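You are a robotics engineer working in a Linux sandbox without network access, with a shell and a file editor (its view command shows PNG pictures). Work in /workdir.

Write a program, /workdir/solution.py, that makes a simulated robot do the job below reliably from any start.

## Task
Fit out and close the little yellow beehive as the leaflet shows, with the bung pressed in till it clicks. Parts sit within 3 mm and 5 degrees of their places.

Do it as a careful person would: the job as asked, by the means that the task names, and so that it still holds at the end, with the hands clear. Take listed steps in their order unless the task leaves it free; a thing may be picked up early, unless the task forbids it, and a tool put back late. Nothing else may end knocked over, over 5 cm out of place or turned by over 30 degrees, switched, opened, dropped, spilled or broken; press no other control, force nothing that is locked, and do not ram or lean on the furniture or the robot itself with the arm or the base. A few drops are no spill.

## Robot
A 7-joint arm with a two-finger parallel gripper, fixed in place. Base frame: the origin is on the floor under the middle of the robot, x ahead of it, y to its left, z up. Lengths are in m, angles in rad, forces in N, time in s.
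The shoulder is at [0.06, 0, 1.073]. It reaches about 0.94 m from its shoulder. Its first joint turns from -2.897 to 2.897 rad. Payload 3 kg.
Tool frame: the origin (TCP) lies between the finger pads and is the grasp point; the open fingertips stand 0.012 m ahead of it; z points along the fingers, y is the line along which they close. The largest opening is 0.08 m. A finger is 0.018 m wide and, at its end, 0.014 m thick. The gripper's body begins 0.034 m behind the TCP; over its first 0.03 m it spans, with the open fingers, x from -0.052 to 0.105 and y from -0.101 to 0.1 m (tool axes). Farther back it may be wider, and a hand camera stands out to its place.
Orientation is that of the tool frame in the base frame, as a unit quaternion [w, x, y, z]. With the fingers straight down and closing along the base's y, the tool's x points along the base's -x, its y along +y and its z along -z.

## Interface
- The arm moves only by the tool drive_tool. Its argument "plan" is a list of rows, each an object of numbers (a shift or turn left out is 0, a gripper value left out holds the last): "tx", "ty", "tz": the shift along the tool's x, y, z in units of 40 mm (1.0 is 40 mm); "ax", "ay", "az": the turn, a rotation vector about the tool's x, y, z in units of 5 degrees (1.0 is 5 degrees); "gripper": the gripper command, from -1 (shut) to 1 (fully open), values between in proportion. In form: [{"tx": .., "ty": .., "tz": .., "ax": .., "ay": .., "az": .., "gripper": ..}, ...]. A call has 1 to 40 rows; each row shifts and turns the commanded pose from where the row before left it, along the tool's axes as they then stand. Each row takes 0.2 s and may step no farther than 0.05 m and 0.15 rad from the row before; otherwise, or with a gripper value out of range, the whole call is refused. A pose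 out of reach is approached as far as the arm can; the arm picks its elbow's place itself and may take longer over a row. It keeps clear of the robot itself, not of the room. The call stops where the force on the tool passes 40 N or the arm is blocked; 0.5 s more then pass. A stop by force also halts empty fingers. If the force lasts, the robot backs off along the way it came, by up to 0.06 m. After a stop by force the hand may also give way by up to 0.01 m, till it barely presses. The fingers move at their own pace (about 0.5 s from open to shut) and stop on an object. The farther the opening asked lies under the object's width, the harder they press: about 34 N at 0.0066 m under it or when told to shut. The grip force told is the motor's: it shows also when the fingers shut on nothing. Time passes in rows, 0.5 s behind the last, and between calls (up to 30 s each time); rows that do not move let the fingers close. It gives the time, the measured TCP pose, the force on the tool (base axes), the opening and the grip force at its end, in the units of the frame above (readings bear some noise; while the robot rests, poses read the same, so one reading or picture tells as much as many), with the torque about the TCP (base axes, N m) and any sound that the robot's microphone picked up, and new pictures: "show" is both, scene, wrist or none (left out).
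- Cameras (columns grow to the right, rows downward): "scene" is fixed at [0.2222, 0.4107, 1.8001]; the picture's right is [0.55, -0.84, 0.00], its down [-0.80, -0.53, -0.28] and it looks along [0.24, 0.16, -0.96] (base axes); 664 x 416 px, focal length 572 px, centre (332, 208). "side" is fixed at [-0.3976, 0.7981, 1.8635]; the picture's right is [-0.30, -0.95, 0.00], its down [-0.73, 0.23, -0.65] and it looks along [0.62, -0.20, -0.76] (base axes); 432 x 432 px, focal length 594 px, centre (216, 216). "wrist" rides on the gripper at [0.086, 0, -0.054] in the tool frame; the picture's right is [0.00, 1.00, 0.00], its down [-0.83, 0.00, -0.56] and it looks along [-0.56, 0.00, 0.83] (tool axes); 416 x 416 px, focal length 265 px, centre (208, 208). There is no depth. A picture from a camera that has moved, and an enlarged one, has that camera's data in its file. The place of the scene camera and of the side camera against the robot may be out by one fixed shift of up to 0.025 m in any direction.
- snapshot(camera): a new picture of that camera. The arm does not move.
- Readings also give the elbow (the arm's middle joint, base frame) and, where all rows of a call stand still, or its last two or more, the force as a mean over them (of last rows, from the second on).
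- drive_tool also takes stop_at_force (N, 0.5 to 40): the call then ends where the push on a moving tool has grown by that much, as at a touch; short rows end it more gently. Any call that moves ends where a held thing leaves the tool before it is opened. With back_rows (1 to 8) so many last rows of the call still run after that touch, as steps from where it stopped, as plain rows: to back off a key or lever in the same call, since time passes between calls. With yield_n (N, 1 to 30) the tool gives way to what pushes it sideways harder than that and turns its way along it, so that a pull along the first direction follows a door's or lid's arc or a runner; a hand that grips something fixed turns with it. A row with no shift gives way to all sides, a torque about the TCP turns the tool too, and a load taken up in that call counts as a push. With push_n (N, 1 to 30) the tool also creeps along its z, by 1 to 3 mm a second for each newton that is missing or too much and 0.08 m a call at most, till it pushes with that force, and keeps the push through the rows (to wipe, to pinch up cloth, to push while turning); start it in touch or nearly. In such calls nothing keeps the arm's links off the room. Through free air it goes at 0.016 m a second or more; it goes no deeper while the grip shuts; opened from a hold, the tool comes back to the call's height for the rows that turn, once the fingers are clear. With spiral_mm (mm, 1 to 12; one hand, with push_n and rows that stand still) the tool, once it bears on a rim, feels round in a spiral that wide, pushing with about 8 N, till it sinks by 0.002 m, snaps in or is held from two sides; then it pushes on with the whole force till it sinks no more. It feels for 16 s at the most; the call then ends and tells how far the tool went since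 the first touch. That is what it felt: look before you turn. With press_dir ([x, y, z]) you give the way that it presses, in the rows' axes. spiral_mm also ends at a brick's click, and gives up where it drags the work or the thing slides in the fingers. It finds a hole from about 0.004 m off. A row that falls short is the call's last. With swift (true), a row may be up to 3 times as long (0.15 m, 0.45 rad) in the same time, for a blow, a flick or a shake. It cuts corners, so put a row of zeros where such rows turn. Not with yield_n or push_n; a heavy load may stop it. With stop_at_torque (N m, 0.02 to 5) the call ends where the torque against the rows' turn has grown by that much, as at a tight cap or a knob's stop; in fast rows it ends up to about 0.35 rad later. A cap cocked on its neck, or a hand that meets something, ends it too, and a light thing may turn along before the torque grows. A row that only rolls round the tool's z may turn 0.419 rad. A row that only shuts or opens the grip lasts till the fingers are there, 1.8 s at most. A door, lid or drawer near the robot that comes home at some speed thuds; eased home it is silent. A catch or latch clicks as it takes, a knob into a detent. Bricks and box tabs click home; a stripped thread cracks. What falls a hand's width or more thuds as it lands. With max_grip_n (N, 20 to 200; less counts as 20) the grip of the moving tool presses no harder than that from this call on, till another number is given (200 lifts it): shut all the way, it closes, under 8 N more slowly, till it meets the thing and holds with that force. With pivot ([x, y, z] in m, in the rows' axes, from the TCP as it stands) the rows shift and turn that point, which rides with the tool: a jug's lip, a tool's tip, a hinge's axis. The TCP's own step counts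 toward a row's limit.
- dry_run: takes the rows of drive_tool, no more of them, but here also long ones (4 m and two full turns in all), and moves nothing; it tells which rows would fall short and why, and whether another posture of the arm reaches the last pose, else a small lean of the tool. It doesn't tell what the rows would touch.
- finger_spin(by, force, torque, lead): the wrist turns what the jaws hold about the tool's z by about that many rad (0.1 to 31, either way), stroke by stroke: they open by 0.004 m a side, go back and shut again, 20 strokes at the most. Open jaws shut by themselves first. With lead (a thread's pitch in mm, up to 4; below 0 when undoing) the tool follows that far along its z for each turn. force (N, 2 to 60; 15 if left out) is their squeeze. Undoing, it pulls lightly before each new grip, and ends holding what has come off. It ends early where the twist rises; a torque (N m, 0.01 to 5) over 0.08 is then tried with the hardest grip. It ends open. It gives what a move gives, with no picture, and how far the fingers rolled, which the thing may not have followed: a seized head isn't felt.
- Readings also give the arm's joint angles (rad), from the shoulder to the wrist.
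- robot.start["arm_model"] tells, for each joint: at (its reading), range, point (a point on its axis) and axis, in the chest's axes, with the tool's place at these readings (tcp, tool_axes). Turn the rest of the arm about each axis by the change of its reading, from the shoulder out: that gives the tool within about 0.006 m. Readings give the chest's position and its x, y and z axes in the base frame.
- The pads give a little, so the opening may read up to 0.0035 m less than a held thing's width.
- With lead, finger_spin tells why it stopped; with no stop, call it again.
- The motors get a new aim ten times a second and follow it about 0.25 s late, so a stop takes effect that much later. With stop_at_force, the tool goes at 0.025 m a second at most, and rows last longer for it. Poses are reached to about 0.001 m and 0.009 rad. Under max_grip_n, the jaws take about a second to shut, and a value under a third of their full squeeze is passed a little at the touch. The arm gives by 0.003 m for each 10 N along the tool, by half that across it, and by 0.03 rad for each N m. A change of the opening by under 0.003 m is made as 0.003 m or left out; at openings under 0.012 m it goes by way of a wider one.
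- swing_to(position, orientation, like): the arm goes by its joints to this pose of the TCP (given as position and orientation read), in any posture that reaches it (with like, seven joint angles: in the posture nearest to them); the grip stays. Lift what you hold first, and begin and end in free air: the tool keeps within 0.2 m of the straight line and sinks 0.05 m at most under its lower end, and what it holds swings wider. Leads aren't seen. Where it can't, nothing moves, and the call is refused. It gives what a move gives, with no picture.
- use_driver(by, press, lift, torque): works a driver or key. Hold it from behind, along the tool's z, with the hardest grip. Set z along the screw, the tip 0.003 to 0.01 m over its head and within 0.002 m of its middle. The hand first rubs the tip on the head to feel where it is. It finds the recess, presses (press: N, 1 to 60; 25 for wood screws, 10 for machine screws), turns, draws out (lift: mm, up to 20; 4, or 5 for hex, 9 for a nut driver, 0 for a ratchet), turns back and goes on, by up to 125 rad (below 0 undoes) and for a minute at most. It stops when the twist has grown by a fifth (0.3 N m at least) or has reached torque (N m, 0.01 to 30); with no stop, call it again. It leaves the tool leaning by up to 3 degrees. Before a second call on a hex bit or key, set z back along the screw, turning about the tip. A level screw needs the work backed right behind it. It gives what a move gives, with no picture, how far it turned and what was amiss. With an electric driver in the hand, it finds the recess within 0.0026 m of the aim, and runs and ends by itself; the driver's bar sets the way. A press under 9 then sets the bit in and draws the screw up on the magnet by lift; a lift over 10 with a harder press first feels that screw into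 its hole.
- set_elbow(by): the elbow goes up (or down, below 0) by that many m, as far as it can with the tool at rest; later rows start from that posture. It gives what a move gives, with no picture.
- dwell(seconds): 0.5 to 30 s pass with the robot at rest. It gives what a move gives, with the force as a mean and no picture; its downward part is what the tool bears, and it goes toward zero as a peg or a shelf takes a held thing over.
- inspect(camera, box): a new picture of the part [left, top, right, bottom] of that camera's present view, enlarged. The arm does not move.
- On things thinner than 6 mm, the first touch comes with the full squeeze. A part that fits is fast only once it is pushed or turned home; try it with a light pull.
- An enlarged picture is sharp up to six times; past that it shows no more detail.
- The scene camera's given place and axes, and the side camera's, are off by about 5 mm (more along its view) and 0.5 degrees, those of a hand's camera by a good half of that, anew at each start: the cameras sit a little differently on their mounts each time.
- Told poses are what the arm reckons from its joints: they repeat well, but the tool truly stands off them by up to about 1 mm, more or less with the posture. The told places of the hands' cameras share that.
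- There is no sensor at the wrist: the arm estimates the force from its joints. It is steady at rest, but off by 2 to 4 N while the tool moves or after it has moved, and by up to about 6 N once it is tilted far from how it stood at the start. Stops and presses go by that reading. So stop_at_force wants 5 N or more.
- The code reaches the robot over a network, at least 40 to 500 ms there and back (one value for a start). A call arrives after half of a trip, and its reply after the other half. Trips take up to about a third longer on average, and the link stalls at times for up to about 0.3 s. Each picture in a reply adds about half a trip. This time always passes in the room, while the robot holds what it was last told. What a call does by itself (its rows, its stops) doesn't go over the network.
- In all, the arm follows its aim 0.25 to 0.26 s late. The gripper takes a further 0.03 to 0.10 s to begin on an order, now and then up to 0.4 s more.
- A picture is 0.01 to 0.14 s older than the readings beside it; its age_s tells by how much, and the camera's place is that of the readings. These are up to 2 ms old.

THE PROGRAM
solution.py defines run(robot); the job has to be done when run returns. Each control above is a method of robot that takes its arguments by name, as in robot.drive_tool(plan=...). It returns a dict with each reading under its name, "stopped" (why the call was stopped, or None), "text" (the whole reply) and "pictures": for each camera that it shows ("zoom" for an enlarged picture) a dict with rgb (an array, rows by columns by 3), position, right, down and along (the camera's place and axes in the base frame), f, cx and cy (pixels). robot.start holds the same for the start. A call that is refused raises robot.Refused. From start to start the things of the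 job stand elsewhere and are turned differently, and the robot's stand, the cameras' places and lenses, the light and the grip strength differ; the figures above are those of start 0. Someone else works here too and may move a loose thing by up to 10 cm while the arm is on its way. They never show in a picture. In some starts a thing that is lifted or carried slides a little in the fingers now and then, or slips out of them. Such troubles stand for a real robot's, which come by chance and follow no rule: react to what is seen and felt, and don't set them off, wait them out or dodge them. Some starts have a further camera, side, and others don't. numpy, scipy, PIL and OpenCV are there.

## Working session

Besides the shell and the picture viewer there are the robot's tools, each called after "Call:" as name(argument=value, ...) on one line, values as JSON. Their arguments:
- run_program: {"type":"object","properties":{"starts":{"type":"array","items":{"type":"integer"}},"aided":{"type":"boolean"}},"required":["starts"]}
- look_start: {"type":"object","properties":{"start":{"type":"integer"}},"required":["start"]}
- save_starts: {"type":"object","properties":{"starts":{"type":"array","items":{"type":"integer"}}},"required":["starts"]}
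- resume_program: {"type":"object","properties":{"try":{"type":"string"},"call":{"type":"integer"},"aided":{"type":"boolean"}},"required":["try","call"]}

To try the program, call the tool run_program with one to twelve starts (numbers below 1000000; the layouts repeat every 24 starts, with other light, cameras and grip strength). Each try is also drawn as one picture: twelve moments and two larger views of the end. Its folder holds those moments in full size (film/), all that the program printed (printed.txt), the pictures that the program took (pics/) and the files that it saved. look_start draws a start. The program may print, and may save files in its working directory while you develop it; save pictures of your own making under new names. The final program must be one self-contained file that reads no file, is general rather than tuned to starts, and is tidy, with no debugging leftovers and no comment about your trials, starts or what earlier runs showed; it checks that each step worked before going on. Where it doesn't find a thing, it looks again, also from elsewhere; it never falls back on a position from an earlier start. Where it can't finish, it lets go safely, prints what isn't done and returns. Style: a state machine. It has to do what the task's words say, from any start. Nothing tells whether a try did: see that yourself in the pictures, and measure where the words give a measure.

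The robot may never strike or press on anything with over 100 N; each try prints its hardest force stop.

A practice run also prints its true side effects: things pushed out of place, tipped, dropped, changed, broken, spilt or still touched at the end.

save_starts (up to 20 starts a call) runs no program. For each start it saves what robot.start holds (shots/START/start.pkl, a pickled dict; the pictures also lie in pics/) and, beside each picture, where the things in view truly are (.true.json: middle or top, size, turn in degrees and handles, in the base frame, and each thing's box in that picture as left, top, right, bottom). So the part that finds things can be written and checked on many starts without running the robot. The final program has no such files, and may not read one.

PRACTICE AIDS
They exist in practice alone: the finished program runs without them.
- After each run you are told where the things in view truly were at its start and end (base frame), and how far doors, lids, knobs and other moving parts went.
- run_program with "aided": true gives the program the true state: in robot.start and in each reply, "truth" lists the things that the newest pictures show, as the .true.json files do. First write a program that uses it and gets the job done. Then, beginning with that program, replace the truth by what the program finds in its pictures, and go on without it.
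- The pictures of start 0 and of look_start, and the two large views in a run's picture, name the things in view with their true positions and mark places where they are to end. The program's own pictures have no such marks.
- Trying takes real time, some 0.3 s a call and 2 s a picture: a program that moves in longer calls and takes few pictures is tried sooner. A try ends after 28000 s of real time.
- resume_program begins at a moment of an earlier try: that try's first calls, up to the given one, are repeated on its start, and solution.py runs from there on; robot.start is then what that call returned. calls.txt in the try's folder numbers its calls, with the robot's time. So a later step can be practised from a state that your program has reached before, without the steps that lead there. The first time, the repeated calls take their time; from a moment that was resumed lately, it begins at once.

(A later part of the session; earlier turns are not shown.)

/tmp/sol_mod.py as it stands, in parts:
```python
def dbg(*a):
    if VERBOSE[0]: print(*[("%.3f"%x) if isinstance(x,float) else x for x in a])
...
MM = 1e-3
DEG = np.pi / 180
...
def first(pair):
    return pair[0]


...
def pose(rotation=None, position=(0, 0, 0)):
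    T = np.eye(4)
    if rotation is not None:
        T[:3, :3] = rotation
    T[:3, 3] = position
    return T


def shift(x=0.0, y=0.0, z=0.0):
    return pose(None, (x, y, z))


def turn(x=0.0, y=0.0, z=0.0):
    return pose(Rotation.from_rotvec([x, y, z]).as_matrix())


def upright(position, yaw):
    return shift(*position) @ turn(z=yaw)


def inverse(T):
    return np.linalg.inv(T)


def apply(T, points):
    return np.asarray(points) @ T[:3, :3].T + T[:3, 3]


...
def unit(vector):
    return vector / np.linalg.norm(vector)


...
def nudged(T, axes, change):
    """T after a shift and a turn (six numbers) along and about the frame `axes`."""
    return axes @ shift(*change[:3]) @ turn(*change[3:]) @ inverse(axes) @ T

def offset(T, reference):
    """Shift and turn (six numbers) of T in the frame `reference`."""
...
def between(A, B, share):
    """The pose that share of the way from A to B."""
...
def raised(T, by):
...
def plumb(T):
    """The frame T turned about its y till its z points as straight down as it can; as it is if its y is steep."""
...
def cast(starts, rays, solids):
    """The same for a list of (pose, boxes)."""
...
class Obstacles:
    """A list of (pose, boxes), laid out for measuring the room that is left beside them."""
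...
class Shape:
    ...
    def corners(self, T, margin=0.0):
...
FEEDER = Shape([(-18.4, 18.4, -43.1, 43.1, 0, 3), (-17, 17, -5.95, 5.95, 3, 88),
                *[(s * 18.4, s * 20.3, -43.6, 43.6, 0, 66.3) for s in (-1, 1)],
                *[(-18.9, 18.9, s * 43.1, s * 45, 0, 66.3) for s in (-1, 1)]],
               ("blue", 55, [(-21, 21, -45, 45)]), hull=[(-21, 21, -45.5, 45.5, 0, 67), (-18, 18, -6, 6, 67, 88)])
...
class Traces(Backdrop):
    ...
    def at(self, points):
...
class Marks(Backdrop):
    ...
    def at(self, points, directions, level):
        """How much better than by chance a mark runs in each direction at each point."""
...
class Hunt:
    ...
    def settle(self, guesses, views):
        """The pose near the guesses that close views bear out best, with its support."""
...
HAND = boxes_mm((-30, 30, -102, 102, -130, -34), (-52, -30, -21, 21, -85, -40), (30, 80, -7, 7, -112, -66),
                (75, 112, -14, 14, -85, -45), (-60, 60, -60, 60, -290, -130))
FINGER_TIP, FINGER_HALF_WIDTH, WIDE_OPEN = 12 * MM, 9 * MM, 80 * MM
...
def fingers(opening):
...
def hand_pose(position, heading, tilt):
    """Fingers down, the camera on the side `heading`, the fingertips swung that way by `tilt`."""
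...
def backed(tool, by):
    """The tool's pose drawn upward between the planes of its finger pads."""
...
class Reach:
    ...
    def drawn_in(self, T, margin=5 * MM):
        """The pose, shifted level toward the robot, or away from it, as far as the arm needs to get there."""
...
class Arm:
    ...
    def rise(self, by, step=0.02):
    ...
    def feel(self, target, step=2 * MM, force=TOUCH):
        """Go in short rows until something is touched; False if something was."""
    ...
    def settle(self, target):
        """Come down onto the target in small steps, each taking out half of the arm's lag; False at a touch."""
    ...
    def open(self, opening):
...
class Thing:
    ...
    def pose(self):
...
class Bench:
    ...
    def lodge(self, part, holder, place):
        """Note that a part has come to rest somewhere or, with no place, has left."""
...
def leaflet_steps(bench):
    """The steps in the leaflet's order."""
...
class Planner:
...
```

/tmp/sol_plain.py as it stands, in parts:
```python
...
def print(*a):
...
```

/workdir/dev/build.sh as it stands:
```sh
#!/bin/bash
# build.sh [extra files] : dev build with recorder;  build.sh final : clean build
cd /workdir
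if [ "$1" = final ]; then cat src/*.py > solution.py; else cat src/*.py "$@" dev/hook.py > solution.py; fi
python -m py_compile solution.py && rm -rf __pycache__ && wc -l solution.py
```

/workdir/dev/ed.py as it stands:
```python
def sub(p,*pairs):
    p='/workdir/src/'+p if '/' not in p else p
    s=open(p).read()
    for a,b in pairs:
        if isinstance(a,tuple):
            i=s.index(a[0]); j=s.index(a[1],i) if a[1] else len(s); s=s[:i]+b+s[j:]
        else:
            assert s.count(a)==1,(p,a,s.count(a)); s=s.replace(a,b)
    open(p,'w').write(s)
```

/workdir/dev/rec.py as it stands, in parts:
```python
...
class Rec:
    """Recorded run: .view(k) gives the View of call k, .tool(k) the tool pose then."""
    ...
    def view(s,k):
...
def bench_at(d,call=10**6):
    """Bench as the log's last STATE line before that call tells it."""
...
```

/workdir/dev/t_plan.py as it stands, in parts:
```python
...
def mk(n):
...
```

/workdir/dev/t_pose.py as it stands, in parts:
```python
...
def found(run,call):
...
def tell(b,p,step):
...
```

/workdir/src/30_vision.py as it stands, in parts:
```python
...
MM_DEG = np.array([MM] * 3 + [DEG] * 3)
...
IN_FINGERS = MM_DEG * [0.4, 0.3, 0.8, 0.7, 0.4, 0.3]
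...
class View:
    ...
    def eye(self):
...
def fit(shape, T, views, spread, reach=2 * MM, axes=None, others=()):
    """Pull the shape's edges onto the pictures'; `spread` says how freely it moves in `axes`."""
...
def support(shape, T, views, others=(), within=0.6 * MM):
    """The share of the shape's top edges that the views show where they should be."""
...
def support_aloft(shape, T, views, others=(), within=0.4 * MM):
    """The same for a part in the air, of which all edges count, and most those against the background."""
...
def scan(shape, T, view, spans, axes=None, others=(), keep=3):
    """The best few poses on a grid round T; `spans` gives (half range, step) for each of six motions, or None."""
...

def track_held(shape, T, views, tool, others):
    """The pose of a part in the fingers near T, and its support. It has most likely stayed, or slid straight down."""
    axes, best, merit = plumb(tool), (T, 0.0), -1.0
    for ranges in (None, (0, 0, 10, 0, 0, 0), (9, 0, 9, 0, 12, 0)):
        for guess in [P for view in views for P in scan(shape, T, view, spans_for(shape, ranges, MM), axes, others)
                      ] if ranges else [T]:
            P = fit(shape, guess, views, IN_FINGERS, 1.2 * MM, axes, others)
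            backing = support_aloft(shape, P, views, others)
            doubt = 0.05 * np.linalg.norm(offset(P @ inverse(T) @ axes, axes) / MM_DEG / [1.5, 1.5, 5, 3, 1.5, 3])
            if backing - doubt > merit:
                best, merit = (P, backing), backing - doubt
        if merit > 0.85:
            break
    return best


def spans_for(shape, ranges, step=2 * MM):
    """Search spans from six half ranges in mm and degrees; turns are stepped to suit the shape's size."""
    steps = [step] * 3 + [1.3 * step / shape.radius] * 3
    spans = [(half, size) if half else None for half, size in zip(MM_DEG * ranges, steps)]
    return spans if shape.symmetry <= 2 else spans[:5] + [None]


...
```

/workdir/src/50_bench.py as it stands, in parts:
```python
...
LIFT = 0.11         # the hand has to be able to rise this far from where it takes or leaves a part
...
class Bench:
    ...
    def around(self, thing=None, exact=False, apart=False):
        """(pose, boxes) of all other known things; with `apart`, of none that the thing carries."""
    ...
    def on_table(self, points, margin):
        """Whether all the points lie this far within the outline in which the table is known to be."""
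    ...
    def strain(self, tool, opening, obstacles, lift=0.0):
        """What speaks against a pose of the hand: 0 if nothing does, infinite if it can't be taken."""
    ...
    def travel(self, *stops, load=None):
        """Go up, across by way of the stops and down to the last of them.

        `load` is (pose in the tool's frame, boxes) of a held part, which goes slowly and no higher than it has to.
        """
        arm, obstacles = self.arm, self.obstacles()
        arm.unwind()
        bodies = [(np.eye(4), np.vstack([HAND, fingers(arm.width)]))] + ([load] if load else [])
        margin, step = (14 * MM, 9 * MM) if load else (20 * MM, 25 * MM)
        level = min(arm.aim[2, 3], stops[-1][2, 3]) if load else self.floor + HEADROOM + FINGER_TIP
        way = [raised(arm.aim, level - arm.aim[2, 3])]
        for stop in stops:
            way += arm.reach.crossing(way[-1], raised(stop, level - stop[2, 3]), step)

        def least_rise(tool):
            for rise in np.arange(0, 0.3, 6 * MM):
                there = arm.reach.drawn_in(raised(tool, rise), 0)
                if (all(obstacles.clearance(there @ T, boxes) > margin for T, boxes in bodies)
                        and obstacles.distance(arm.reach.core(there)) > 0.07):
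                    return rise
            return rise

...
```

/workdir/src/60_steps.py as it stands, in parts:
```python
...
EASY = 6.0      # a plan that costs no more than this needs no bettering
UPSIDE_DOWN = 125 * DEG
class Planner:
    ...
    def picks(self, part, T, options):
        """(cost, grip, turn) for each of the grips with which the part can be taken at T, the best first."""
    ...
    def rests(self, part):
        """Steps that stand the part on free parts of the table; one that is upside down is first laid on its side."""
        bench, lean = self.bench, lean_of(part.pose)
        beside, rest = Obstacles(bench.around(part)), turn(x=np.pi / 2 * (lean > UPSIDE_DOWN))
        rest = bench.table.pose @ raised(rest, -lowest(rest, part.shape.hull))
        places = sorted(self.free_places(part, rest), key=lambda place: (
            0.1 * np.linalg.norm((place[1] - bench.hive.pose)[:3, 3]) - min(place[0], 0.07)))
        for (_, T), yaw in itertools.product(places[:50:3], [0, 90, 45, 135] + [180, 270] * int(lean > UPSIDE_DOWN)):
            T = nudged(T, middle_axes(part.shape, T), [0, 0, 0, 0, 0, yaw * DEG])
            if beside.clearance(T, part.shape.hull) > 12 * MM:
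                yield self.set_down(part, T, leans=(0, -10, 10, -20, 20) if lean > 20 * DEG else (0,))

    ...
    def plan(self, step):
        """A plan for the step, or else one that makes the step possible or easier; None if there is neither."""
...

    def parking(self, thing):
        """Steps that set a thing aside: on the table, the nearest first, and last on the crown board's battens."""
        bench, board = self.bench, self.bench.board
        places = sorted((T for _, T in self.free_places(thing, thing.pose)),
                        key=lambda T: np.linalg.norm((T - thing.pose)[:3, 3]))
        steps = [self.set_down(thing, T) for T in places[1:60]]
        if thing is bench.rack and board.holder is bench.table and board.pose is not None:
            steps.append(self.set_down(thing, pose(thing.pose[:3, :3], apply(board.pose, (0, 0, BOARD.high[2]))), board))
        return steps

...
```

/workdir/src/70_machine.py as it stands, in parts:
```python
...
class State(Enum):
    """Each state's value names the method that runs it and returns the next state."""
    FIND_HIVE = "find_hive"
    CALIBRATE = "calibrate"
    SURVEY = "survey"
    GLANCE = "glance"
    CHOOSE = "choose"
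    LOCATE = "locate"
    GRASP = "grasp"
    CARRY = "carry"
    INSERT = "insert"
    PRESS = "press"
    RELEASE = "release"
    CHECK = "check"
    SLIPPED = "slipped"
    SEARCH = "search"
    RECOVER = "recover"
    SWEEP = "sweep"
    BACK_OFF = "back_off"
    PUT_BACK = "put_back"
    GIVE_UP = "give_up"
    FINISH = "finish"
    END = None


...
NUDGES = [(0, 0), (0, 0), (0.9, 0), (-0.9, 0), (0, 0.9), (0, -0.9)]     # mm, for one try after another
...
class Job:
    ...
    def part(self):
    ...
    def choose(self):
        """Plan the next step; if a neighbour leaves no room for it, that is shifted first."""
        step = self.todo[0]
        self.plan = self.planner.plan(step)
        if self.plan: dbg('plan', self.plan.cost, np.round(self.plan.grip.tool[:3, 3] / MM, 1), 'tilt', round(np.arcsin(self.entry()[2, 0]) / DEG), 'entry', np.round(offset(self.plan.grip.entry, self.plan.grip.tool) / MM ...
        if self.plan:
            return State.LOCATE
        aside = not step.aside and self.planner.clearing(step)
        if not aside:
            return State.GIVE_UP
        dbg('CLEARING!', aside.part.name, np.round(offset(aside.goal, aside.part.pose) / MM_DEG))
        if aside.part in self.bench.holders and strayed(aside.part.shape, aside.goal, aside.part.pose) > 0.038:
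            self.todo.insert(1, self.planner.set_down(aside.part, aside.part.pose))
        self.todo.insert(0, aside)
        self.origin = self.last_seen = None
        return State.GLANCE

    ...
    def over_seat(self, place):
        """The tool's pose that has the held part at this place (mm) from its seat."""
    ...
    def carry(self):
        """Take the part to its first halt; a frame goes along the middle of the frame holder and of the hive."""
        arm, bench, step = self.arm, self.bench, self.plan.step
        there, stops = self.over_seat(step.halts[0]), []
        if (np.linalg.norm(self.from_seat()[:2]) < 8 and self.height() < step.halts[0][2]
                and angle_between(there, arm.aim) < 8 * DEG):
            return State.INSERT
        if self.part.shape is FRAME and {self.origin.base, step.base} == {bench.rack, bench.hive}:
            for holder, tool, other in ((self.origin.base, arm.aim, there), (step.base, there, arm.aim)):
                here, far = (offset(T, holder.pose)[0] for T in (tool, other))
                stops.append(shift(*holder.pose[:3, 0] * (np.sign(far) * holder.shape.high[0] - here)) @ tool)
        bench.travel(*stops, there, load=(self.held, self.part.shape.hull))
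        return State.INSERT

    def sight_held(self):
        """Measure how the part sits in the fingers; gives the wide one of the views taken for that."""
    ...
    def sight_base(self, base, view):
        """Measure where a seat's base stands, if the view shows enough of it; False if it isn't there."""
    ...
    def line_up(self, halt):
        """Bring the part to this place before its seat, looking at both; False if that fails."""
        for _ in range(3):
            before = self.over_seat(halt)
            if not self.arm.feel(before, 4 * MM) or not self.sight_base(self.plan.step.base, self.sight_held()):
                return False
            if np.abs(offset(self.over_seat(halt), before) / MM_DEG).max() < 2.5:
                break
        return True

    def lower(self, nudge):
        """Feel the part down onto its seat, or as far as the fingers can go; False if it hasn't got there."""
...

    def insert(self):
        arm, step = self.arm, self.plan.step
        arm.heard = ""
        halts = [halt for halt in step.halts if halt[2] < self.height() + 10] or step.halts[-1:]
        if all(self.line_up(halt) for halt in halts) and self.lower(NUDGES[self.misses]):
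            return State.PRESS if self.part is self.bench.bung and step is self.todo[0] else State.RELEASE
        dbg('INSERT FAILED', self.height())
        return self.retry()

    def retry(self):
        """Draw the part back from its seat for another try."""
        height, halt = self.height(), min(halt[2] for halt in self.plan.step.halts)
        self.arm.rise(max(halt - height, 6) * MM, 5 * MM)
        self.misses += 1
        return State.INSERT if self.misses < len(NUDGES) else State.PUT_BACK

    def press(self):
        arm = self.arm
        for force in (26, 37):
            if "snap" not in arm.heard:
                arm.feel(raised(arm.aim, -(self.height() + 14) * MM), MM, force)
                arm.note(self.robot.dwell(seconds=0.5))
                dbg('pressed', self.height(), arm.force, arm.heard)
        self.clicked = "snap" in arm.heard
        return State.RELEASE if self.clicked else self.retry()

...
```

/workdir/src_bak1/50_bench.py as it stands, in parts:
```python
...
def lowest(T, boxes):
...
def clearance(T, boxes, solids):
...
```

```bash
cd /workdir/dev; W=135 ./lg 032_start37 'GLANCE crown' | grep -v "STOP touch\|at grasp\|find " | head -70; python - <<'E'
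from rec import *
r=Rec('032_start37'); last=None
for k in range(330,len(r.log)):
    tr=r.log[k][2].get('truth') or []
    h=[t for t in tr if 'mating' in t['name']]; b=[t for t in tr if t['name']=='crown board']
    if h and b:
        a=np.radians(h[0]['yaw']); R=turn(z=a)[:3,:3]; d=np.round((np.array(b[0]['centre'])-h[0]['centre'])@R*1000-[0,18,0]).tolist()
        if d!=last and abs(d[0])<9: print(k,d,h[0]['centre'],end=' | '); last=d
E
```

```text
[344] == GLANCE crown board
[350] == CHOOSE crown board
[350] plan 0.869 [49. -2.1 21.4] tilt 20 entry [ 0 0. 0 0. 0 0.] drop 0.000
[354] follow crown board 0.984 [ 0.1 -0.2 0.4 0 0 0 ] seen 0.975
[356] follow crown board 0.984 [0 -0.3 0 0. 0 0 ] seen 0.569
[366] shut 13.600 [-0.2 0.17 0.14 0.29 -0.11 -0.44] [0. 1.7 0.1]
[371] held 0.929 [ 1. -0.1 -0.4 0 -0.1 0.1]
[379] mouth True [ 0 -0.4 3.9 0 -0.1 0.4]
[380] down False [ 0.2 -0.3 0.9 0 0 0.4] [-2.2 0.5 -0.8]
[385] follow hive body 0.530 [-0.2 -0.3 -0.3 0 0. -0.1] seen 0.085
[385] adjust hive body 0.806 [-0.2 -0.3 -0.3 0 0. -0.1]
[385] CHECK crown board 0.964 [ 0.7 -0.5 0.2 -0.1 0.1 0.4] rival 0.966 [ 0.9 -0.5 0.7 -0.1 0 0.4]
[385] == GLANCE bung
[391] == CHOOSE bung
[391] plan 0.640 [ 0 0. 20.] tilt 0 entry [0. 0 0. 0 0. 0.] drop 0.000
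[396] follow bung 0.962 [0.1 0.2 0 0. 0 0. ] seen 1.000
[398] follow bung 0.628 [-0.4 0.2 -0.1 0 0 0 ] seen 1.000
[409] shut 36.000 [-0.11 -0.22 -0.49 0.05 0.11 -0.44] [ 0 0.8 -0.5]
[416] held 0.764 [0 0.3 -0.4 -0.4 0 0 ]
[416] follow crown board 0.994 [ 0 0.1 0.7 0 0 0 ] seen 0.515
[419] held 0.731 [ 0 0.2 -0.4 -0.5 0 0 ]
[419] follow crown board 0.992 [ 0.1 0.1 -0.1 0 0 0 ] seen 0.535
[428] mouth True [ 0.3 -0.8 8.5 -0.1 0 0.4]
[429] down False [0 0 1.6 -0.1 0 0.4] [0.2 0.8 0.6]
[429] == PRESS bung
[430] SOUND heard snap
[431] pressed 0.367 [-0.2 0.1 3.9] snap
[436] follow crown board 0.992 [ 1.2 -0.8 -0.3 0 0 0 ] seen 0.712
[436] CHECK bung 0.987 [-0.6 0.1 0 0 0 0 ] rival 0.974 [-0.1 0 0.7 -0.3 -0.3 0 ]
[436] == GLANCE roof
[442] == CHOOSE roof
[442] plan 0.467 [-0.8 0 51.1] tilt 8 entry [0. 0 0. 0 0. 0.] drop 0.000
[446] follow roof 0.996 [-0.5 -0.4 -0.1 0 0 0 ] seen 0.712
[448] follow roof 0.923 [ 0.4 -0.4 0.4 0 0. 0 ] seen 0.594
[455] shut 20.000 [-0.17 -0.05 0.4 0.05 0.35 -0.34] [ 1.9 -1.2 -0.1]
[460] held 0.554 [-0.1 0.1 0.1 0 0 0 ]
[470] mouth False [ 0.5 -1. 9.2 0.1 0.1 0.3]
[470] down False [ 0.5 -1. 9.2 0.1 0.1 0.3] [ 0.5 1.1 -4.4]
[471] HELD1 0.653 [ 1.1 0 -1. -0.2 -0.6 -0.1]
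[471] INSERT FAILED 10.437
[474] held 0.678 [ 1.2 0.1 -1.2 -0.2 -0.5 -0.1]
[486] mouth True [-0.4 -0.2 3. 0 0.1 0.5]
[487] down False [-0.6 -0.2 1.2 -0.1 0.2 0.5] [ 0.2 -0.1 -3. ]
[492] follow hive body 0.814 [-1.6 0.5 -0.1 0 0 0 ] seen 0.198
[492] CHECK roof 0.903 [ 1.4 -0.9 -0.1 0 -0.1 0.3] rival 0.921 [ 1.5 -0.9 -0.1 0 -0.2 0.2]
[494] CHECK roof 0.913 [ 0.3 -0.8 -0.3 0 -0.1 0.4] rival 0.916 [ 0.3 -0.8 -0.3 0 -0.1 0.4]
[494] == FINISH 
[495] cpu 55.035
369 [-0.0, 0.0, 80.0] [0.372, 0.585, 0.79] | 372 [1.0, -0.0, 69.0] [0.372, 0.585, 0.79] | 373 [1.0, -0.0, 68.0] [0.372, 0.585, 0.79] | 374 [-0.0, -1.0, 66.0] [0.372, 0.585, 0.79] | 375 [1.0, -0.0, 64.0] [0.372, 0.585, 0.79] | 376 [1.0, -0.0, 63.0] [0.372, 0.585, 0.79] | 378 [-0.0, 0.0, 63.0] [0.372, 0.585, 0.79] | 379 [1.0, -0.0, 63.0] [0.372, 0.585, 0.79] | 380 [1.0, -0.0, 60.0] [0.372, 0.585, 0.79] | 429 [1.0, -1.0, 60.0] [0.372, 0.585, 0.79] | 430 [1.0, -0.0, 60.0] [0.372, 0.585, 0.79] | 432 [1.0, -1.0, 60.0] [0.372, 0.585, 0.79] | 433 [2.0, -0.0, 60.0] [0.372, 0.585, 0.79] | 
```

```bash
cd /workdir/dev; python - <<'E'
from ed import sub
sub('30_vision.py',
(("def track_held(","def spans_for"),'''def track_held(shape, T, views, tool, others):
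    """The pose of a part in the fingers near T, and its support.

    It has most likely stayed, or slid straight down, at the most till its top is at the fingertips.
    """
    axes, best, merit = plumb(tool), (T, 0.0), -1.0
    depth = np.clip((shape.corners(T)[:, 2].max() - lowest(tool, fingers(0))) / MM, 10, 22)
    for down, ranges in ((0, None), (depth / 2 - 5, (0, 0, depth / 2 + 5, 0, 0, 0)), (0, (9, 0, 9, 0, 12, 0))):
        middle = nudged(T, axes, [0, 0, down * MM, 0, 0, 0])
        for guess in [P for view in views for P in scan(shape, middle, view, spans_for(shape, ranges, MM), axes, others)
                      ] if ranges else [T]:
            P = fit(shape, guess, views, IN_FINGERS, 1.2 * MM, axes, others)
            backing = support_aloft(shape, P, views, others)
            doubt = 0.05 * np.linalg.norm(offset(P @ inverse(T) @ axes, axes) / MM_DEG / [1.5, 1.5, 6, 3, 1.5, 3])
            if backing - doubt > merit:
                best, merit = (P, backing), backing - doubt
        if merit > 0.85:
            break
    return best


'''))
sub('50_bench.py',
("""        `load` is (pose in the tool's frame, boxes) of a held part, which goes slowly and no higher than it has to.
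""","""        `load` is (pose in the tool's frame, boxes) of a held part, which goes slowly and no higher than it has to
        in order to clear everything even if it slides down in the fingers.
"""),
("""        bodies = [(np.eye(4), np.vstack([HAND, fingers(arm.width)]))] + ([load] if load else [])
        margin, step = (14 * MM, 9 * MM) if load else (20 * MM, 25 * MM)
""","""        bodies = [(np.eye(4), np.vstack([HAND, fingers(arm.width)]), 0)] + ([(*load, 9 * MM)] if load else [])
        margin, step = (12 * MM, 9 * MM) if load else (20 * MM, 25 * MM)
"""),
("""obstacles.clearance(there @ T, boxes) > margin for T, boxes in bodies)""","""obstacles.clearance(raised(there @ T, -sag), boxes) > margin for T, boxes, sag in bodies)"""))
sub('60_steps.py',
("""        for (_, T), yaw in itertools.product(places[:50:3], [0, 90, 45, 135] + [180, 270] * int(lean > UPSIDE_DOWN)):""",
"""        for (_, T), yaw in itertools.product(places[::2][:45], [0, 90, 45, 135] + [180, 270] * int(lean > UPSIDE_DOWN)):"""),
("""    def parking(self, thing):""",'''    def pusher(self, part, direction, length):
        """(cost, first pose, last pose) of the shut fingers for pushing the part that far; None if they have no room."""
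        bench, solid, options = self.bench, (part.pose, part.shape.hull), []
        obstacles, itself = bench.obstacles(part), Obstacles([solid])
        middle, heights = apply(part.pose, part.shape.middle), part.shape.corners(part.pose)[:, 2]
        bearing, hand = np.arctan2(direction[1], direction[0]), np.vstack([HAND, fingers(0)])
        for height, aside in itertools.product(np.linspace(heights.max() - 7 * MM, heights.min() + 7 * MM, 8),
                                               np.arange(-12, 13, 3) * MM):
            behind = apply(upright((*middle[:2], height), bearing), (-0.2, aside, 0))
            spot = behind + direction * (cast(behind, direction, [solid]) - 14 * MM).clip(0, 1)
            for heading, tilt in itertools.product(np.arange(4) * np.pi / 2, np.array([0, 16, -16, 32]) * DEG):
                tool = hand_pose(spot, bearing + heading, tilt) @ shift(z=-FINGER_TIP / 2)
                if 0 < itself.clearance(shift(*-8 * MM * direction) @ tool, hand) < 20 * MM:
                    way = [shift(*direction * s) @ tool for s in (-8 * MM, length / 2, length + 3 * MM)]
                    if all(obstacles.clearance(backed(T, by), hand) > MM for T in way for by in (0, 0.03)):
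                        cost = max(bench.strain(T, 0, obstacles, LIFT) for T in way)
                        options.append((cost + abs(aside) / 0.01 + (height - heights.min()) / 0.05, way[0], way[-1]))
        return min((option for option in options if np.isfinite(option[0])), key=first, default=None)

    def shove(self, part):
        """(first pose, last pose of the fingers, the part's new pose) for pushing it to where it can be taken; or None."""
        bench, shape, T = self.bench, part.shape, part.pose
        beside = Obstacles(bench.around(part))
        least = min(beside.clearance(T, shape.hull), 3 * MM) - 2.5 * MM
        along = min((T[:3, axis] for axis in np.argsort(shape.low - shape.high)[:2]), key=lambda v: round(abs(v[2]), 1))
        swings = np.array([0, 180, 90, -90, 45, -45, 135, -135]) * DEG
        directions = [apply(turn(z=swing), unit(along * [1, 1, 0])) for swing in swings]
        for length in np.arange(0.02, 0.11, 0.01):
            directions = [d for d in directions if beside.clearance(shift(*d * length) @ T, shape.hull) > least
                          and bench.on_table(apply(T, shape.middle)[None] + d * length, 10 * MM)]
            for direction in directions:
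                if any(cost < EASY for cost, _, _ in self.picks(part, shift(*direction * (length - 0.008)) @ T, self.handles[part])):
                    way = self.pusher(part, direction, length)
                    if way:
                        return *way[1:], shift(*direction * length) @ T
        return None

    def parking(self, thing):'''))
sub('70_machine.py',
("""    LOCATE = "locate"
""","""    MAKE_ROOM = "make_room"
    LOCATE = "locate"
"""),
("""        \"\"\"Plan the next step; if a neighbour leaves no room for it, that is shifted first.\"\"\"
""",""),
("""        if self.plan:
            return State.LOCATE
        aside = not""","""        return State.LOCATE if self.plan else State.MAKE_ROOM

    def make_room(self):
        \"\"\"The fingers can't get at the part: push it out into the open, or else shift a neighbour first.\"\"\"
        arm, step = self.arm, self.todo[0]
        shove = self.part.holder not in self.bench.holders and self.planner.shove(self.part)
        if shove:
            begin, end, pushed = shove
            dbg('SHOVE!', np.round(offset(begin, self.bench.hive.pose) / MM_DEG), np.round((end - begin)[:3, 3] / MM))
            arm.open(0)
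            self.bench.travel(arm.reach.drawn_in(raised(backed(begin, 0.03), 0.03), 0))
            if arm.feel(backed(begin, 0.03), 5 * MM) and arm.settle(begin):
                arm.feel(end, 3 * MM, 9)
                arm.feel(between(arm.aim, begin, 0.1))
                self.part.pose = pushed
            arm.rise(LIFT, 0.012)
            return State.SEARCH
        aside = not"""),
("""        there, stops = self.over_seat(step.halts[0]), []
""","""        there, stops = raised(self.over_seat(step.halts[0]), 8 * MM), []
"""),
("""            if not self.arm.feel(before, 4 * MM) or not self.sight_base(self.plan.step.base, self.sight_held()):
                return False
            if np.abs(offset(self.over_seat(halt), before) / MM_DEG).max() < 2.5:
                break
        return True
""","""            free = self.arm.feel(before, 4 * MM)
            if not self.sight_base(self.plan.step.base, self.sight_held()):
                return False
            if np.abs(offset(self.over_seat(halt), before) / MM_DEG).max() < 2.5:
                break
            self.arm.rise(self.over_seat(halt)[2, 3] - self.arm.aim[2, 3], 5 * MM)
        return free
"""),
(("    def retry(self):","    def press("),'''    def retry(self):
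        """Draw the part back from its seat for another try. After the last one it is left there, if it is nearly home."""
        height, halt = self.height(), min(halt[2] for halt in self.plan.step.halts)
        self.misses += 1
        if self.misses == len(NUDGES) and -8 < height < 24 and self.touching:
            return State.RELEASE
        self.arm.rise(max(halt - height, 6) * MM, 5 * MM)
        return State.INSERT if self.misses < len(NUDGES) else State.PUT_BACK

'''))
E
grep -n "touching" ../src/*.py
```

```text
../src/70_machine.py:355:        if self.misses == len(NUDGES) and -8 < height < 24 and self.touching:
```

```bash
cd /workdir/dev; python - <<'E'
from ed import sub
sub('70_machine.py',
(("    def insert(self):","    def press("),'''    def insert(self):
        """Try to seat the part. If the last try leaves it nearly home, it is let go there and looked at."""
        arm, step = self.arm, self.plan.step
        arm.heard = ""
        halts = [halt for halt in step.halts if halt[2] < self.height() + 10] or step.halts[-1:]
        if all(self.line_up(halt) for halt in halts):
            if self.lower(NUDGES[self.misses]) or self.misses == len(NUDGES) - 1 and -8 < self.height() < 24:
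                return State.PRESS if self.part is self.bench.bung and step is self.todo[0] else State.RELEASE
        dbg('INSERT FAILED', self.height())
        return self.retry()

    def retry(self):
        """Draw the part back from its seat for another try."""
        height, halt = self.height(), min(halt[2] for halt in self.plan.step.halts)
        self.arm.rise(max(halt - height, 6) * MM, 5 * MM)
        self.misses += 1
        return State.INSERT if self.misses < len(NUDGES) else State.PUT_BACK

'''))
E
./build.sh; cat >> t_pose.py <<'E'
def tshove(b,p,step):
    t=time.time(); s=p.shove(step.part)
    print('shove',s and (np.round(offset(s[0],b.hive.pose)[:3]/MM),np.round(s[0][:3,2],2),np.round((s[1]-s[0])[:3,3]@b.hive.pose[:3,:3]/MM)),round(time.time()-t),'s')
    if s: step.part.pose=s[2]; tell(b,p,step)
E
python - <<'E'
from t_pose import *
for a in (('032_start36',146),('026_start26',217),('026_start24',61),('026_start33',57)): tshove(*found(*a))
from t_plan import mk
b=mk(5); steps=leaflet_steps(b)
for s in steps[:6]: b.lodge(s.part,s.base,s.seat)
tshove(b,Planner(b,steps),steps[6])
r=Rec('032_start39'); b=bench_at('032_start39',70); b.lodge(b.feeder,None,None); st=leaflet_steps(b)[1]
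g=[g for g in st.grips if abs(g.tool[2,3]-0.0821)<2e-4][0]
for k in (91,210):
    tool=r.tool(k); T,bk=track_held(FEEDER,tool@inverse(g.tool),[r.view(k-1),r.view(k)],tool,b.around(exact=True)); print(bk,np.round(offset(inverse(tool)@T@g.tool,np.eye(4))/MM_DEG,1))
E
```

```text
2244 solution.py
shove (array([127., -81.,  83.]), array([ 0.,  0., -1.]), array([  1., 101.,  -0.])) 2 s
no plan; picks 0 0 s
shove None 1 s
shove None 2 s
shove None 1 s
shove None 12 s
0.24882130070778605 [-0.9  0.1  6.7 -0.1  0.1  0. ]
0.24171830435406488 [ 0.1  0.   0.3 -0.1  0.1  0. ]
```

```bash
cd /workdir; wc -l src/*; cat dev/build.sh; ls dev; ls | head -80
```

```text
    16 src/00_header.py
   163 src/10_geometry.py
   148 src/20_shapes.py
   329 src/30_vision.py
   210 src/35_lost.py
   256 src/40_arm.py
   230 src/50_bench.py
   304 src/60_steps.py
   546 src/70_machine.py
  2202 total
#!/bin/bash
# build.sh [extra files] : dev build with recorder;  build.sh final : clean build
cd /workdir
if [ "$1" = final ]; then cat src/*.py > solution.py; else cat src/*.py "$@" dev/hook.py > solution.py; fi
python -m py_compile solution.py && rm -rf __pycache__ && wc -l solution.py
base.py
build.sh
cal.pkl
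data.py
dimfit.py
dims.py
drops.py
e1.py
e2.py
e3.py
e4.py
e5.py
e6.py
ed.py
errs.py
ev.py
hook.py
joints.py
lg
load.py
mk.sh
mont.py
moved.py
rec.py
rng
series.py
slides.py
t_cal.py
t_dims2.py
t_dims3.py
t_find.py
t_held.py
t_hunt.py
t_plan.py
t_pose.py
t_track.py
t_why.py
t_x.py
tools.py
topmap.py
truths.py
v.py
dev
pics
runs
shots
solution.py
src
src_bak1
src_bak2
src_bak3
start0
```

```bash
cd /workdir; cat src/00_header* src/10_geometry* src/20_shapes*
```

```text
"""Fit out and close the little yellow beehive."""

import itertools
from collections import Counter
from contextlib import contextmanager
from dataclasses import dataclass, replace
from enum import Enum
from functools import lru_cache

import cv2
import numpy as np
from scipy import fft, ndimage
from scipy.optimize import least_squares
from scipy.spatial import ConvexHull
from scipy.spatial.transform import Rotation

MM = 1e-3
DEG = np.pi / 180


# ----------------------------------------------------------------------------
# Poses (4 x 4 matrices) and boxes ([low corner, high corner])
# ----------------------------------------------------------------------------

def first(pair):
    return pair[0]


def second(pair):
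    return pair[1]


def pose(rotation=None, position=(0, 0, 0)):
    T = np.eye(4)
    if rotation is not None:
        T[:3, :3] = rotation
    T[:3, 3] = position
    return T


def shift(x=0.0, y=0.0, z=0.0):
    return pose(None, (x, y, z))


def turn(x=0.0, y=0.0, z=0.0):
    return pose(Rotation.from_rotvec([x, y, z]).as_matrix())


def upright(position, yaw):
    return shift(*position) @ turn(z=yaw)


def inverse(T):
    return np.linalg.inv(T)


def apply(T, points):
    return np.asarray(points) @ T[:3, :3].T + T[:3, 3]


def yaw_of(T):
    return np.arctan2(T[1, 0], T[0, 0])


def lean_of(T):
    return np.arccos(np.clip(T[2, 2], -1, 1))


def unit(vector):
    return vector / np.linalg.norm(vector)


def rotvec(R):
    return Rotation.from_matrix(R).as_rotvec()


def wrap(angle, period=2 * np.pi):
    return (angle + period / 2) % period - period / 2


def at_mm(*place):
    return shift(*np.array(place) * MM)


def nudged(T, axes, change):
    """T after a shift and a turn (six numbers) along and about the frame `axes`."""
    return axes @ shift(*change[:3]) @ turn(*change[3:]) @ inverse(axes) @ T


def offset(T, reference):
    """Shift and turn (six numbers) of T in the frame `reference`."""
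    relative = inverse(reference) @ T
    return np.r_[relative[:3, 3], rotvec(relative[:3, :3])]


def angle_between(A, B):
    return np.linalg.norm(offset(A, B)[3:])


def between(A, B, share):
    """The pose that share of the way from A to B."""
    rotation = turn(*share * rotvec(A[:3, :3].T @ B[:3, :3]))[:3, :3]
    return pose(A[:3, :3] @ rotation, A[:3, 3] + share * (B[:3, 3] - A[:3, 3]))


def raised(T, by):
    return shift(z=by) @ T


def plumb(T):
    """The frame T turned about its y till its z points as straight down as it can; as it is if its y is steep."""
    across = T[:3, 1]
    down = unit(across[2] * across - [0, 0, 1]) if abs(across[2]) < 0.7 else T[:3, 2]
    return pose(np.c_[np.cross(across, down), across, down], T[:3, 3])


def boxes_mm(*spans):
    """Boxes from rows of (x0, x1, y0, y1, z0, z1) in mm."""
    spans = np.sort(np.array(spans, float).reshape(-1, 3, 2), axis=2)
    return spans.transpose(0, 2, 1) * MM


def entering(starts, rays, boxes):
    """After how many of its lengths each ray meets the first of the boxes (infinite if it meets none)."""
    rays = np.where(np.abs(rays) < 1e-9, 1e-9, rays)[..., None, :]
    low = (boxes[:, 0] + 2e-5 - starts[..., None, :]) / rays
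    high = (boxes[:, 1] - 2e-5 - starts[..., None, :]) / rays
    enter, leave = np.minimum(low, high).max(-1), np.maximum(low, high).min(-1)
    return np.where((enter < leave) & (leave > 0), enter, np.inf).min(-1)


def cast(starts, rays, solids):
    """The same for a list of (pose, boxes)."""
    return np.min([entering(apply(inverse(T), starts), rays @ T[:3, :3], boxes) for T, boxes in solids], axis=0)


def hidden(points, eye, boxes):
    """Which points have one of the boxes between them and the eye."""
    return entering(points, eye - points, boxes) < 1


def lowest(T, boxes):
    middles, halves = apply(T, boxes.mean(1)), (boxes[:, 1] - boxes[:, 0]) / 2
    return (middles[:, 2] - halves @ np.abs(T[2, :3])).min()


class Obstacles:
    """A list of (pose, boxes), laid out for measuring the room that is left beside them."""

    def __init__(self, solids):
        self.axes = np.concatenate([np.tile(T[:3, :3].T, (len(boxes), 1, 1)) for T, boxes in solids])
        self.middles = np.concatenate([apply(T, boxes.mean(1)) for T, boxes in solids])
        self.halves = np.concatenate([boxes[:, 1] - boxes[:, 0] for _, boxes in solids]) / 2

    def clearance(self, T, boxes):
        """The least distance of boxes at T from them, by separating axes (below 0: they overlap)."""
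        theirs, middles = self.axes @ T[:3, :3], (self.middles - T[:3, 3]) @ T[:3, :3]
        ours = np.broadcast_to(np.eye(3), theirs.shape)
        axes = np.hstack([ours, theirs, np.cross(ours[:, :, None], theirs[:, None]).reshape(-1, 9, 3)])
        length = np.linalg.norm(axes, axis=2, keepdims=True)
        axes = np.where(length > 1e-3, axes / np.maximum(length, 1e-3), (1, 0, 0))
        apart = (np.abs(axes @ boxes.mean(1).T - axes @ middles[..., None])
                 - np.abs(axes) @ (boxes[:, 1] - boxes[:, 0]).T / 2
                 - np.abs(axes @ theirs.transpose(0, 2, 1)) @ self.halves[..., None])
        return apart.max(1).min()

    def distance(self, points):
        """The least distance of the points from them."""
        local = (points - self.middles[:, None]) @ self.axes.transpose(0, 2, 1)
        return np.linalg.norm(np.maximum(np.abs(local) - self.halves[:, None], 0), axis=2).min()


def distance(points, T, boxes):
    """Distance of each point from a set of boxes."""
    local = apply(inverse(T), points)[:, None]
    outside = np.maximum(np.maximum(boxes[None, :, 0] - local, local - boxes[None, :, 1]), 0)
    return np.linalg.norm(outside, axis=2).min(1)


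# ----------------------------------------------------------------------------
# The kit. Each shape has its origin under its middle, z up; measures are in mm.
# ----------------------------------------------------------------------------

class Shape:
    """A body made of boxes, with points along its edges and the coloured face it is found by.

    rings: round edges as (radius, height). face: a level face as (colour, height, outline),
    the outline being a radius or a list of (x0, x1, y0, y1). hull: its boxes for collisions.
    blind: boxes that hide edges and have none. symmetry: how often it looks alike in a full turn.
    reversible: whether it looks alike upside down.
    """

    def __init__(self, spans, face=None, rings=(), hull=None, blind=(), step=3.0, least=1, symmetry=2, reversible=False):
        self.boxes = boxes_mm(*spans, *blind)
        self.hull = self.boxes if hull is None else boxes_mm(*hull)
        self.face, self.symmetry, self.reversible = face, symmetry, reversible
        self.low, self.high = self.hull[:, 0].min(0), self.hull[:, 1].max(0)
        self.middle = (self.low + self.high) / 2
        self.radius = np.linalg.norm(self.high - self.low) / 2
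        edges = list(self._box_edges(boxes_mm(*spans), step * MM, least))
        for radius, height in rings:
            angle = np.arange(0, 2 * np.pi, step / 2 / radius)
            c, s, zero = np.cos(angle), np.sin(angle), np.zeros_like(angle)
            level = np.c_[zero, zero, zero + (1 if height == max(h for _, h in rings) else -1)]
            edges.append((np.c_[radius * c, radius * s, zero + height] * MM, np.c_[-s, c, zero],
                          np.stack([level, np.c_[c, s, zero]], axis=1)))
        self.points, self.tangents, self.faces = (np.concatenate(part) for part in zip(*edges))

    def corners(self, T, margin=0.0):
        return apply(T, list(itertools.product(*zip(self.low - margin, self.high + margin))))

    def alike(self, T):
        """The poses in which it looks as it does at T."""
        ways_up = [T, T @ shift(z=self.high[2]) @ turn(x=np.pi)] if self.reversible else [T]
        return [P @ turn(z=2 * np.pi * k / self.symmetry) for P in ways_up for k in range(self.symmetry)]

    def skin(self):
        """Points spread over its hull, each with its outward normal scaled by the area that it stands for."""
        points, areas, axes = [], [], np.eye(3)
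        for box, along, side in itertools.product(self.hull, range(3), (0, 1)):
            size = box[1] - box[0]
            counts = np.where(axes[along], 1, np.ceil(size * 5 / self.radius)).astype(int)
            shares = (np.indices(counts).reshape(3, -1).T + 0.5) / counts
            shares[:, along] = side
            points.append(box[0] + shares * size)
            areas.append(np.tile((2 * side - 1) * axes[along] * size.prod() / size[along] / len(shares), (len(shares), 1)))
        points, areas = np.vstack(points), np.vstack(areas)
        outside = distance(points + MM * np.sign(areas), np.eye(4), self.hull) > 0
        return points[outside], areas[outside]

    def _box_edges(self, boxes, step, least):
        """Points along the outer edges of the boxes, with their directions and the normals of their two faces."""
        axes = np.eye(3)
        for box, along, i, j in itertools.product(boxes, range(3), (0, 1), (0, 1)):
            u, v = (along + 1) % 3, (along + 2) % 3
            count = max(least, int((box[1, along] - box[0, along]) / step))
            share = np.outer((np.arange(count) + 0.5) / count, axes[along]) + i * axes[u] + j * axes[v]
            points = box[0] + share * (box[1] - box[0])
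            filled = 0
            for du, dv in itertools.product((-5e-5, 5e-5), repeat=2):
                probe = (points + du * axes[u] + dv * axes[v])[:, None]
                filled += ((probe > self.boxes[:, 0]) & (probe < self.boxes[:, 1])).all(2).any(1)
            keep = filled == 1
            faces = [(2 * i - 1) * axes[u], (2 * j - 1) * axes[v]]
            yield points[keep], np.tile(axes[along], (keep.sum(), 1)), np.tile(faces, (keep.sum(), 1, 1))


def nearest_turn(poses, T):
    return min(poses, key=lambda P: angle_between(P, T))


def strayed(shape, A, B):
    """How far the shape's corners move from one pose to the other."""
    return np.linalg.norm(shape.corners(A) - shape.corners(B), axis=1).max()


NOTCH_X = (-80, -46, -12, 22)       # frame notches along the hive
SLOT_X = 46                         # excluder slot
CRADLE = (-30, -73)                 # the entrance block's place on the landing board
RACK_X = (-70.5, -23.5, 23.5, 70.5)  # frame notches along the frame holder


def notched_walls(half_length, floor, notches, half_width):
    """The two long walls of the hive or the frame holder, with notches for the frames' lugs."""
    cuts = sorted(x + side * half_width for x in notches for side in (-1, 1))
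    ends = [-half_length] + cuts + [half_length]
    spans = []
    for s in (-1, 1):
        spans.append((-half_length, half_length, s * 56, s * 60, floor, 100))
        for k, (a, b) in enumerate(zip(ends, ends[1:])):
            spans.append((a, b, s * 48.2, s * 56, floor, 91 if k % 2 else 100))
    return spans


def hive_shape():
    walls = notched_walls(109, 10, NOTCH_X, 8.8)
    spans = [span for span in walls if not (span[0] > 0 and span[1] == 109)]
    x = CRADLE[0]
    for s in (-1, 1):
        spans += [(NOTCH_X[-1] + 8.8, SLOT_X - 3.2, s * 48.2, s * 56, 10, 100),
                  (SLOT_X - 3.2, SLOT_X + 3.2, s * 52, s * 56, 10, 100),
                  (SLOT_X + 3.2, 109, s * 48.2, s * 56, 10, 100),
                  (s * 97.3, s * 109, -48.2, 48.2, 10, 100),
                  (x + s * 26.2, x + s * 32.4, -89.6, -60, 10, 16)]
    spans += [(-109, 109, -60, 60, 0, 10), (x - 45, x + 45, -96, -60, 0, 10),
              (x - 26.2, x + 26.2, -89.6, -86, 10, 13)]
    rim = [(-109, 109, 48, 60), (-109, 109, -60, -48), (-109, -97, -60, 60), (97, 109, -60, 60)]
    return Shape(spans, ("yellow", 100, rim),
                 hull=[(*wall, 0, 100) for wall in rim] + [(x - 45, x + 45, -96, -60, 0, 16), (-97, 97, -48, 48, 0, 10)],
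                 symmetry=1)


def rack_shape(filled):
    """The frame holder with the top bars of the frames that hang at these places."""
    walls = [(-90, 90, 48, 60), (-90, 90, -60, -48)]
    bars = [(x - 8, x + 8, -55, 55) for x in filled]
    spans = notched_walls(90, 8, [x for x in RACK_X if x not in filled], 8.8) + [(-90, 90, -60, 60, 0, 8)]
    return Shape(spans + [(*bar, 91, 99) for bar in bars], ("pale", 100, walls + bars),
                 hull=[(*wall, 0, 100) for wall in walls] + [(-90, 90, -48, 48, 0, 8)],
                 blind=[(x - 6, x + 6, -44, 44, 15, 92) for x in filled])


HIVE = hive_shape()
EMPTY_STAND = Shape([(-24, 24, -60, 60, 0, 22)], ("pale", 22, [(-24, 24, -60, 60)]))
FULL_STAND = Shape([(-24, 24, -60, 60, 0, 22)], ("white", 93, [(-2, 2, -51, 51)]), hull=[(-24, 24, -60, 60, 0, 22)],
                   blind=[(-6, 6, -52, 52, 22, 93)])
EXCLUDER = Shape([(-2.25, 2.25, -50.8, 50.8, 0, 88)], ("white", 88, [(-2, 2, -51, 51)]), step=5.0, least=14, reversible=True)
FEEDER = Shape([(-18.4, 18.4, -43.1, 43.1, 0, 3), (-17, 17, -5.95, 5.95, 3, 88),
                *[(s * 18.4, s * 20.3, -43.6, 43.6, 0, 66.3) for s in (-1, 1)],
                *[(-18.9, 18.9, s * 43.1, s * 45, 0, 66.3) for s in (-1, 1)]],
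               ("blue", 55, [(-21, 21, -45, 45)]), hull=[(-21, 21, -45.5, 45.5, 0, 67), (-18, 18, -6, 6, 67, 88)])
FRAME = Shape([(-8.1, 8.1, -54.9, 54.9, 76, 83.9), (-5.9, 5.9, -43.8, 43.8, 0, 76)], ("pale", 84, [(-8, 8, -55, 55)]), least=14)
BLOCK = Shape([(-24.6, -7.2, -11.6, 11.6, 0, 22), (7.2, 24.6, -11.6, 11.6, 0, 22), (-7.2, 7.2, -11.6, 11.6, 9, 22)],
              ("red", 18, [(-25, 25, -12, 12)]), hull=[(-25, 25, -12, 12, 0, 22)], step=1.5)
BOARD = Shape([(-109, 109, -60, 60, 0, 6), (-55.8, -42.4, -56, 56, 6, 20), (42.4, 55.8, -56, 56, 6, 20)],
              ("pale", 6, [(-109, 109, -60, 60)]), rings=[(13.5, 6.05)])
BUNG = Shape([], ("tan", 17, 18.5), rings=[(18.6, 17), (18.8, 6.3), (13.2, 0)], symmetry=24,
             hull=[(-18.5, 18.5, -9, 9, 0, 17.5), (-9, 9, -18.5, 18.5, 0, 17.5)],
             blind=[(-17, 17, -7, 7, 6.4, 16.9), (-7, 7, -17, 17, 6.4, 16.9), (-13, 13, -13, 13, 6.4, 16.9),
                    (-9, 9, -9, 9, 0.1, 6.4)])
ROOF = Shape([(-120.2, 120.2, -70.5, 70.5, 0, 36.5), (-49.2, 49.2, -9.8, 9.8, 36.5, 57)],
             ("white", 36, [(-120, 120, -71, 71)]), hull=[(-120.5, 120.5, -71.5, 71.5, 0, 37), (-50, 50, -10, 10, 37, 57)])
TABLE = Shape([(-3000, 3000, -3000, 3000, -100, 0)], step=1000)
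LEAFLET = Shape([(-210, 210, 0, 1, 0, 297)], step=6.0, symmetry=1)
LEAFLET_LEAN = turn(x=-27 * DEG)
```

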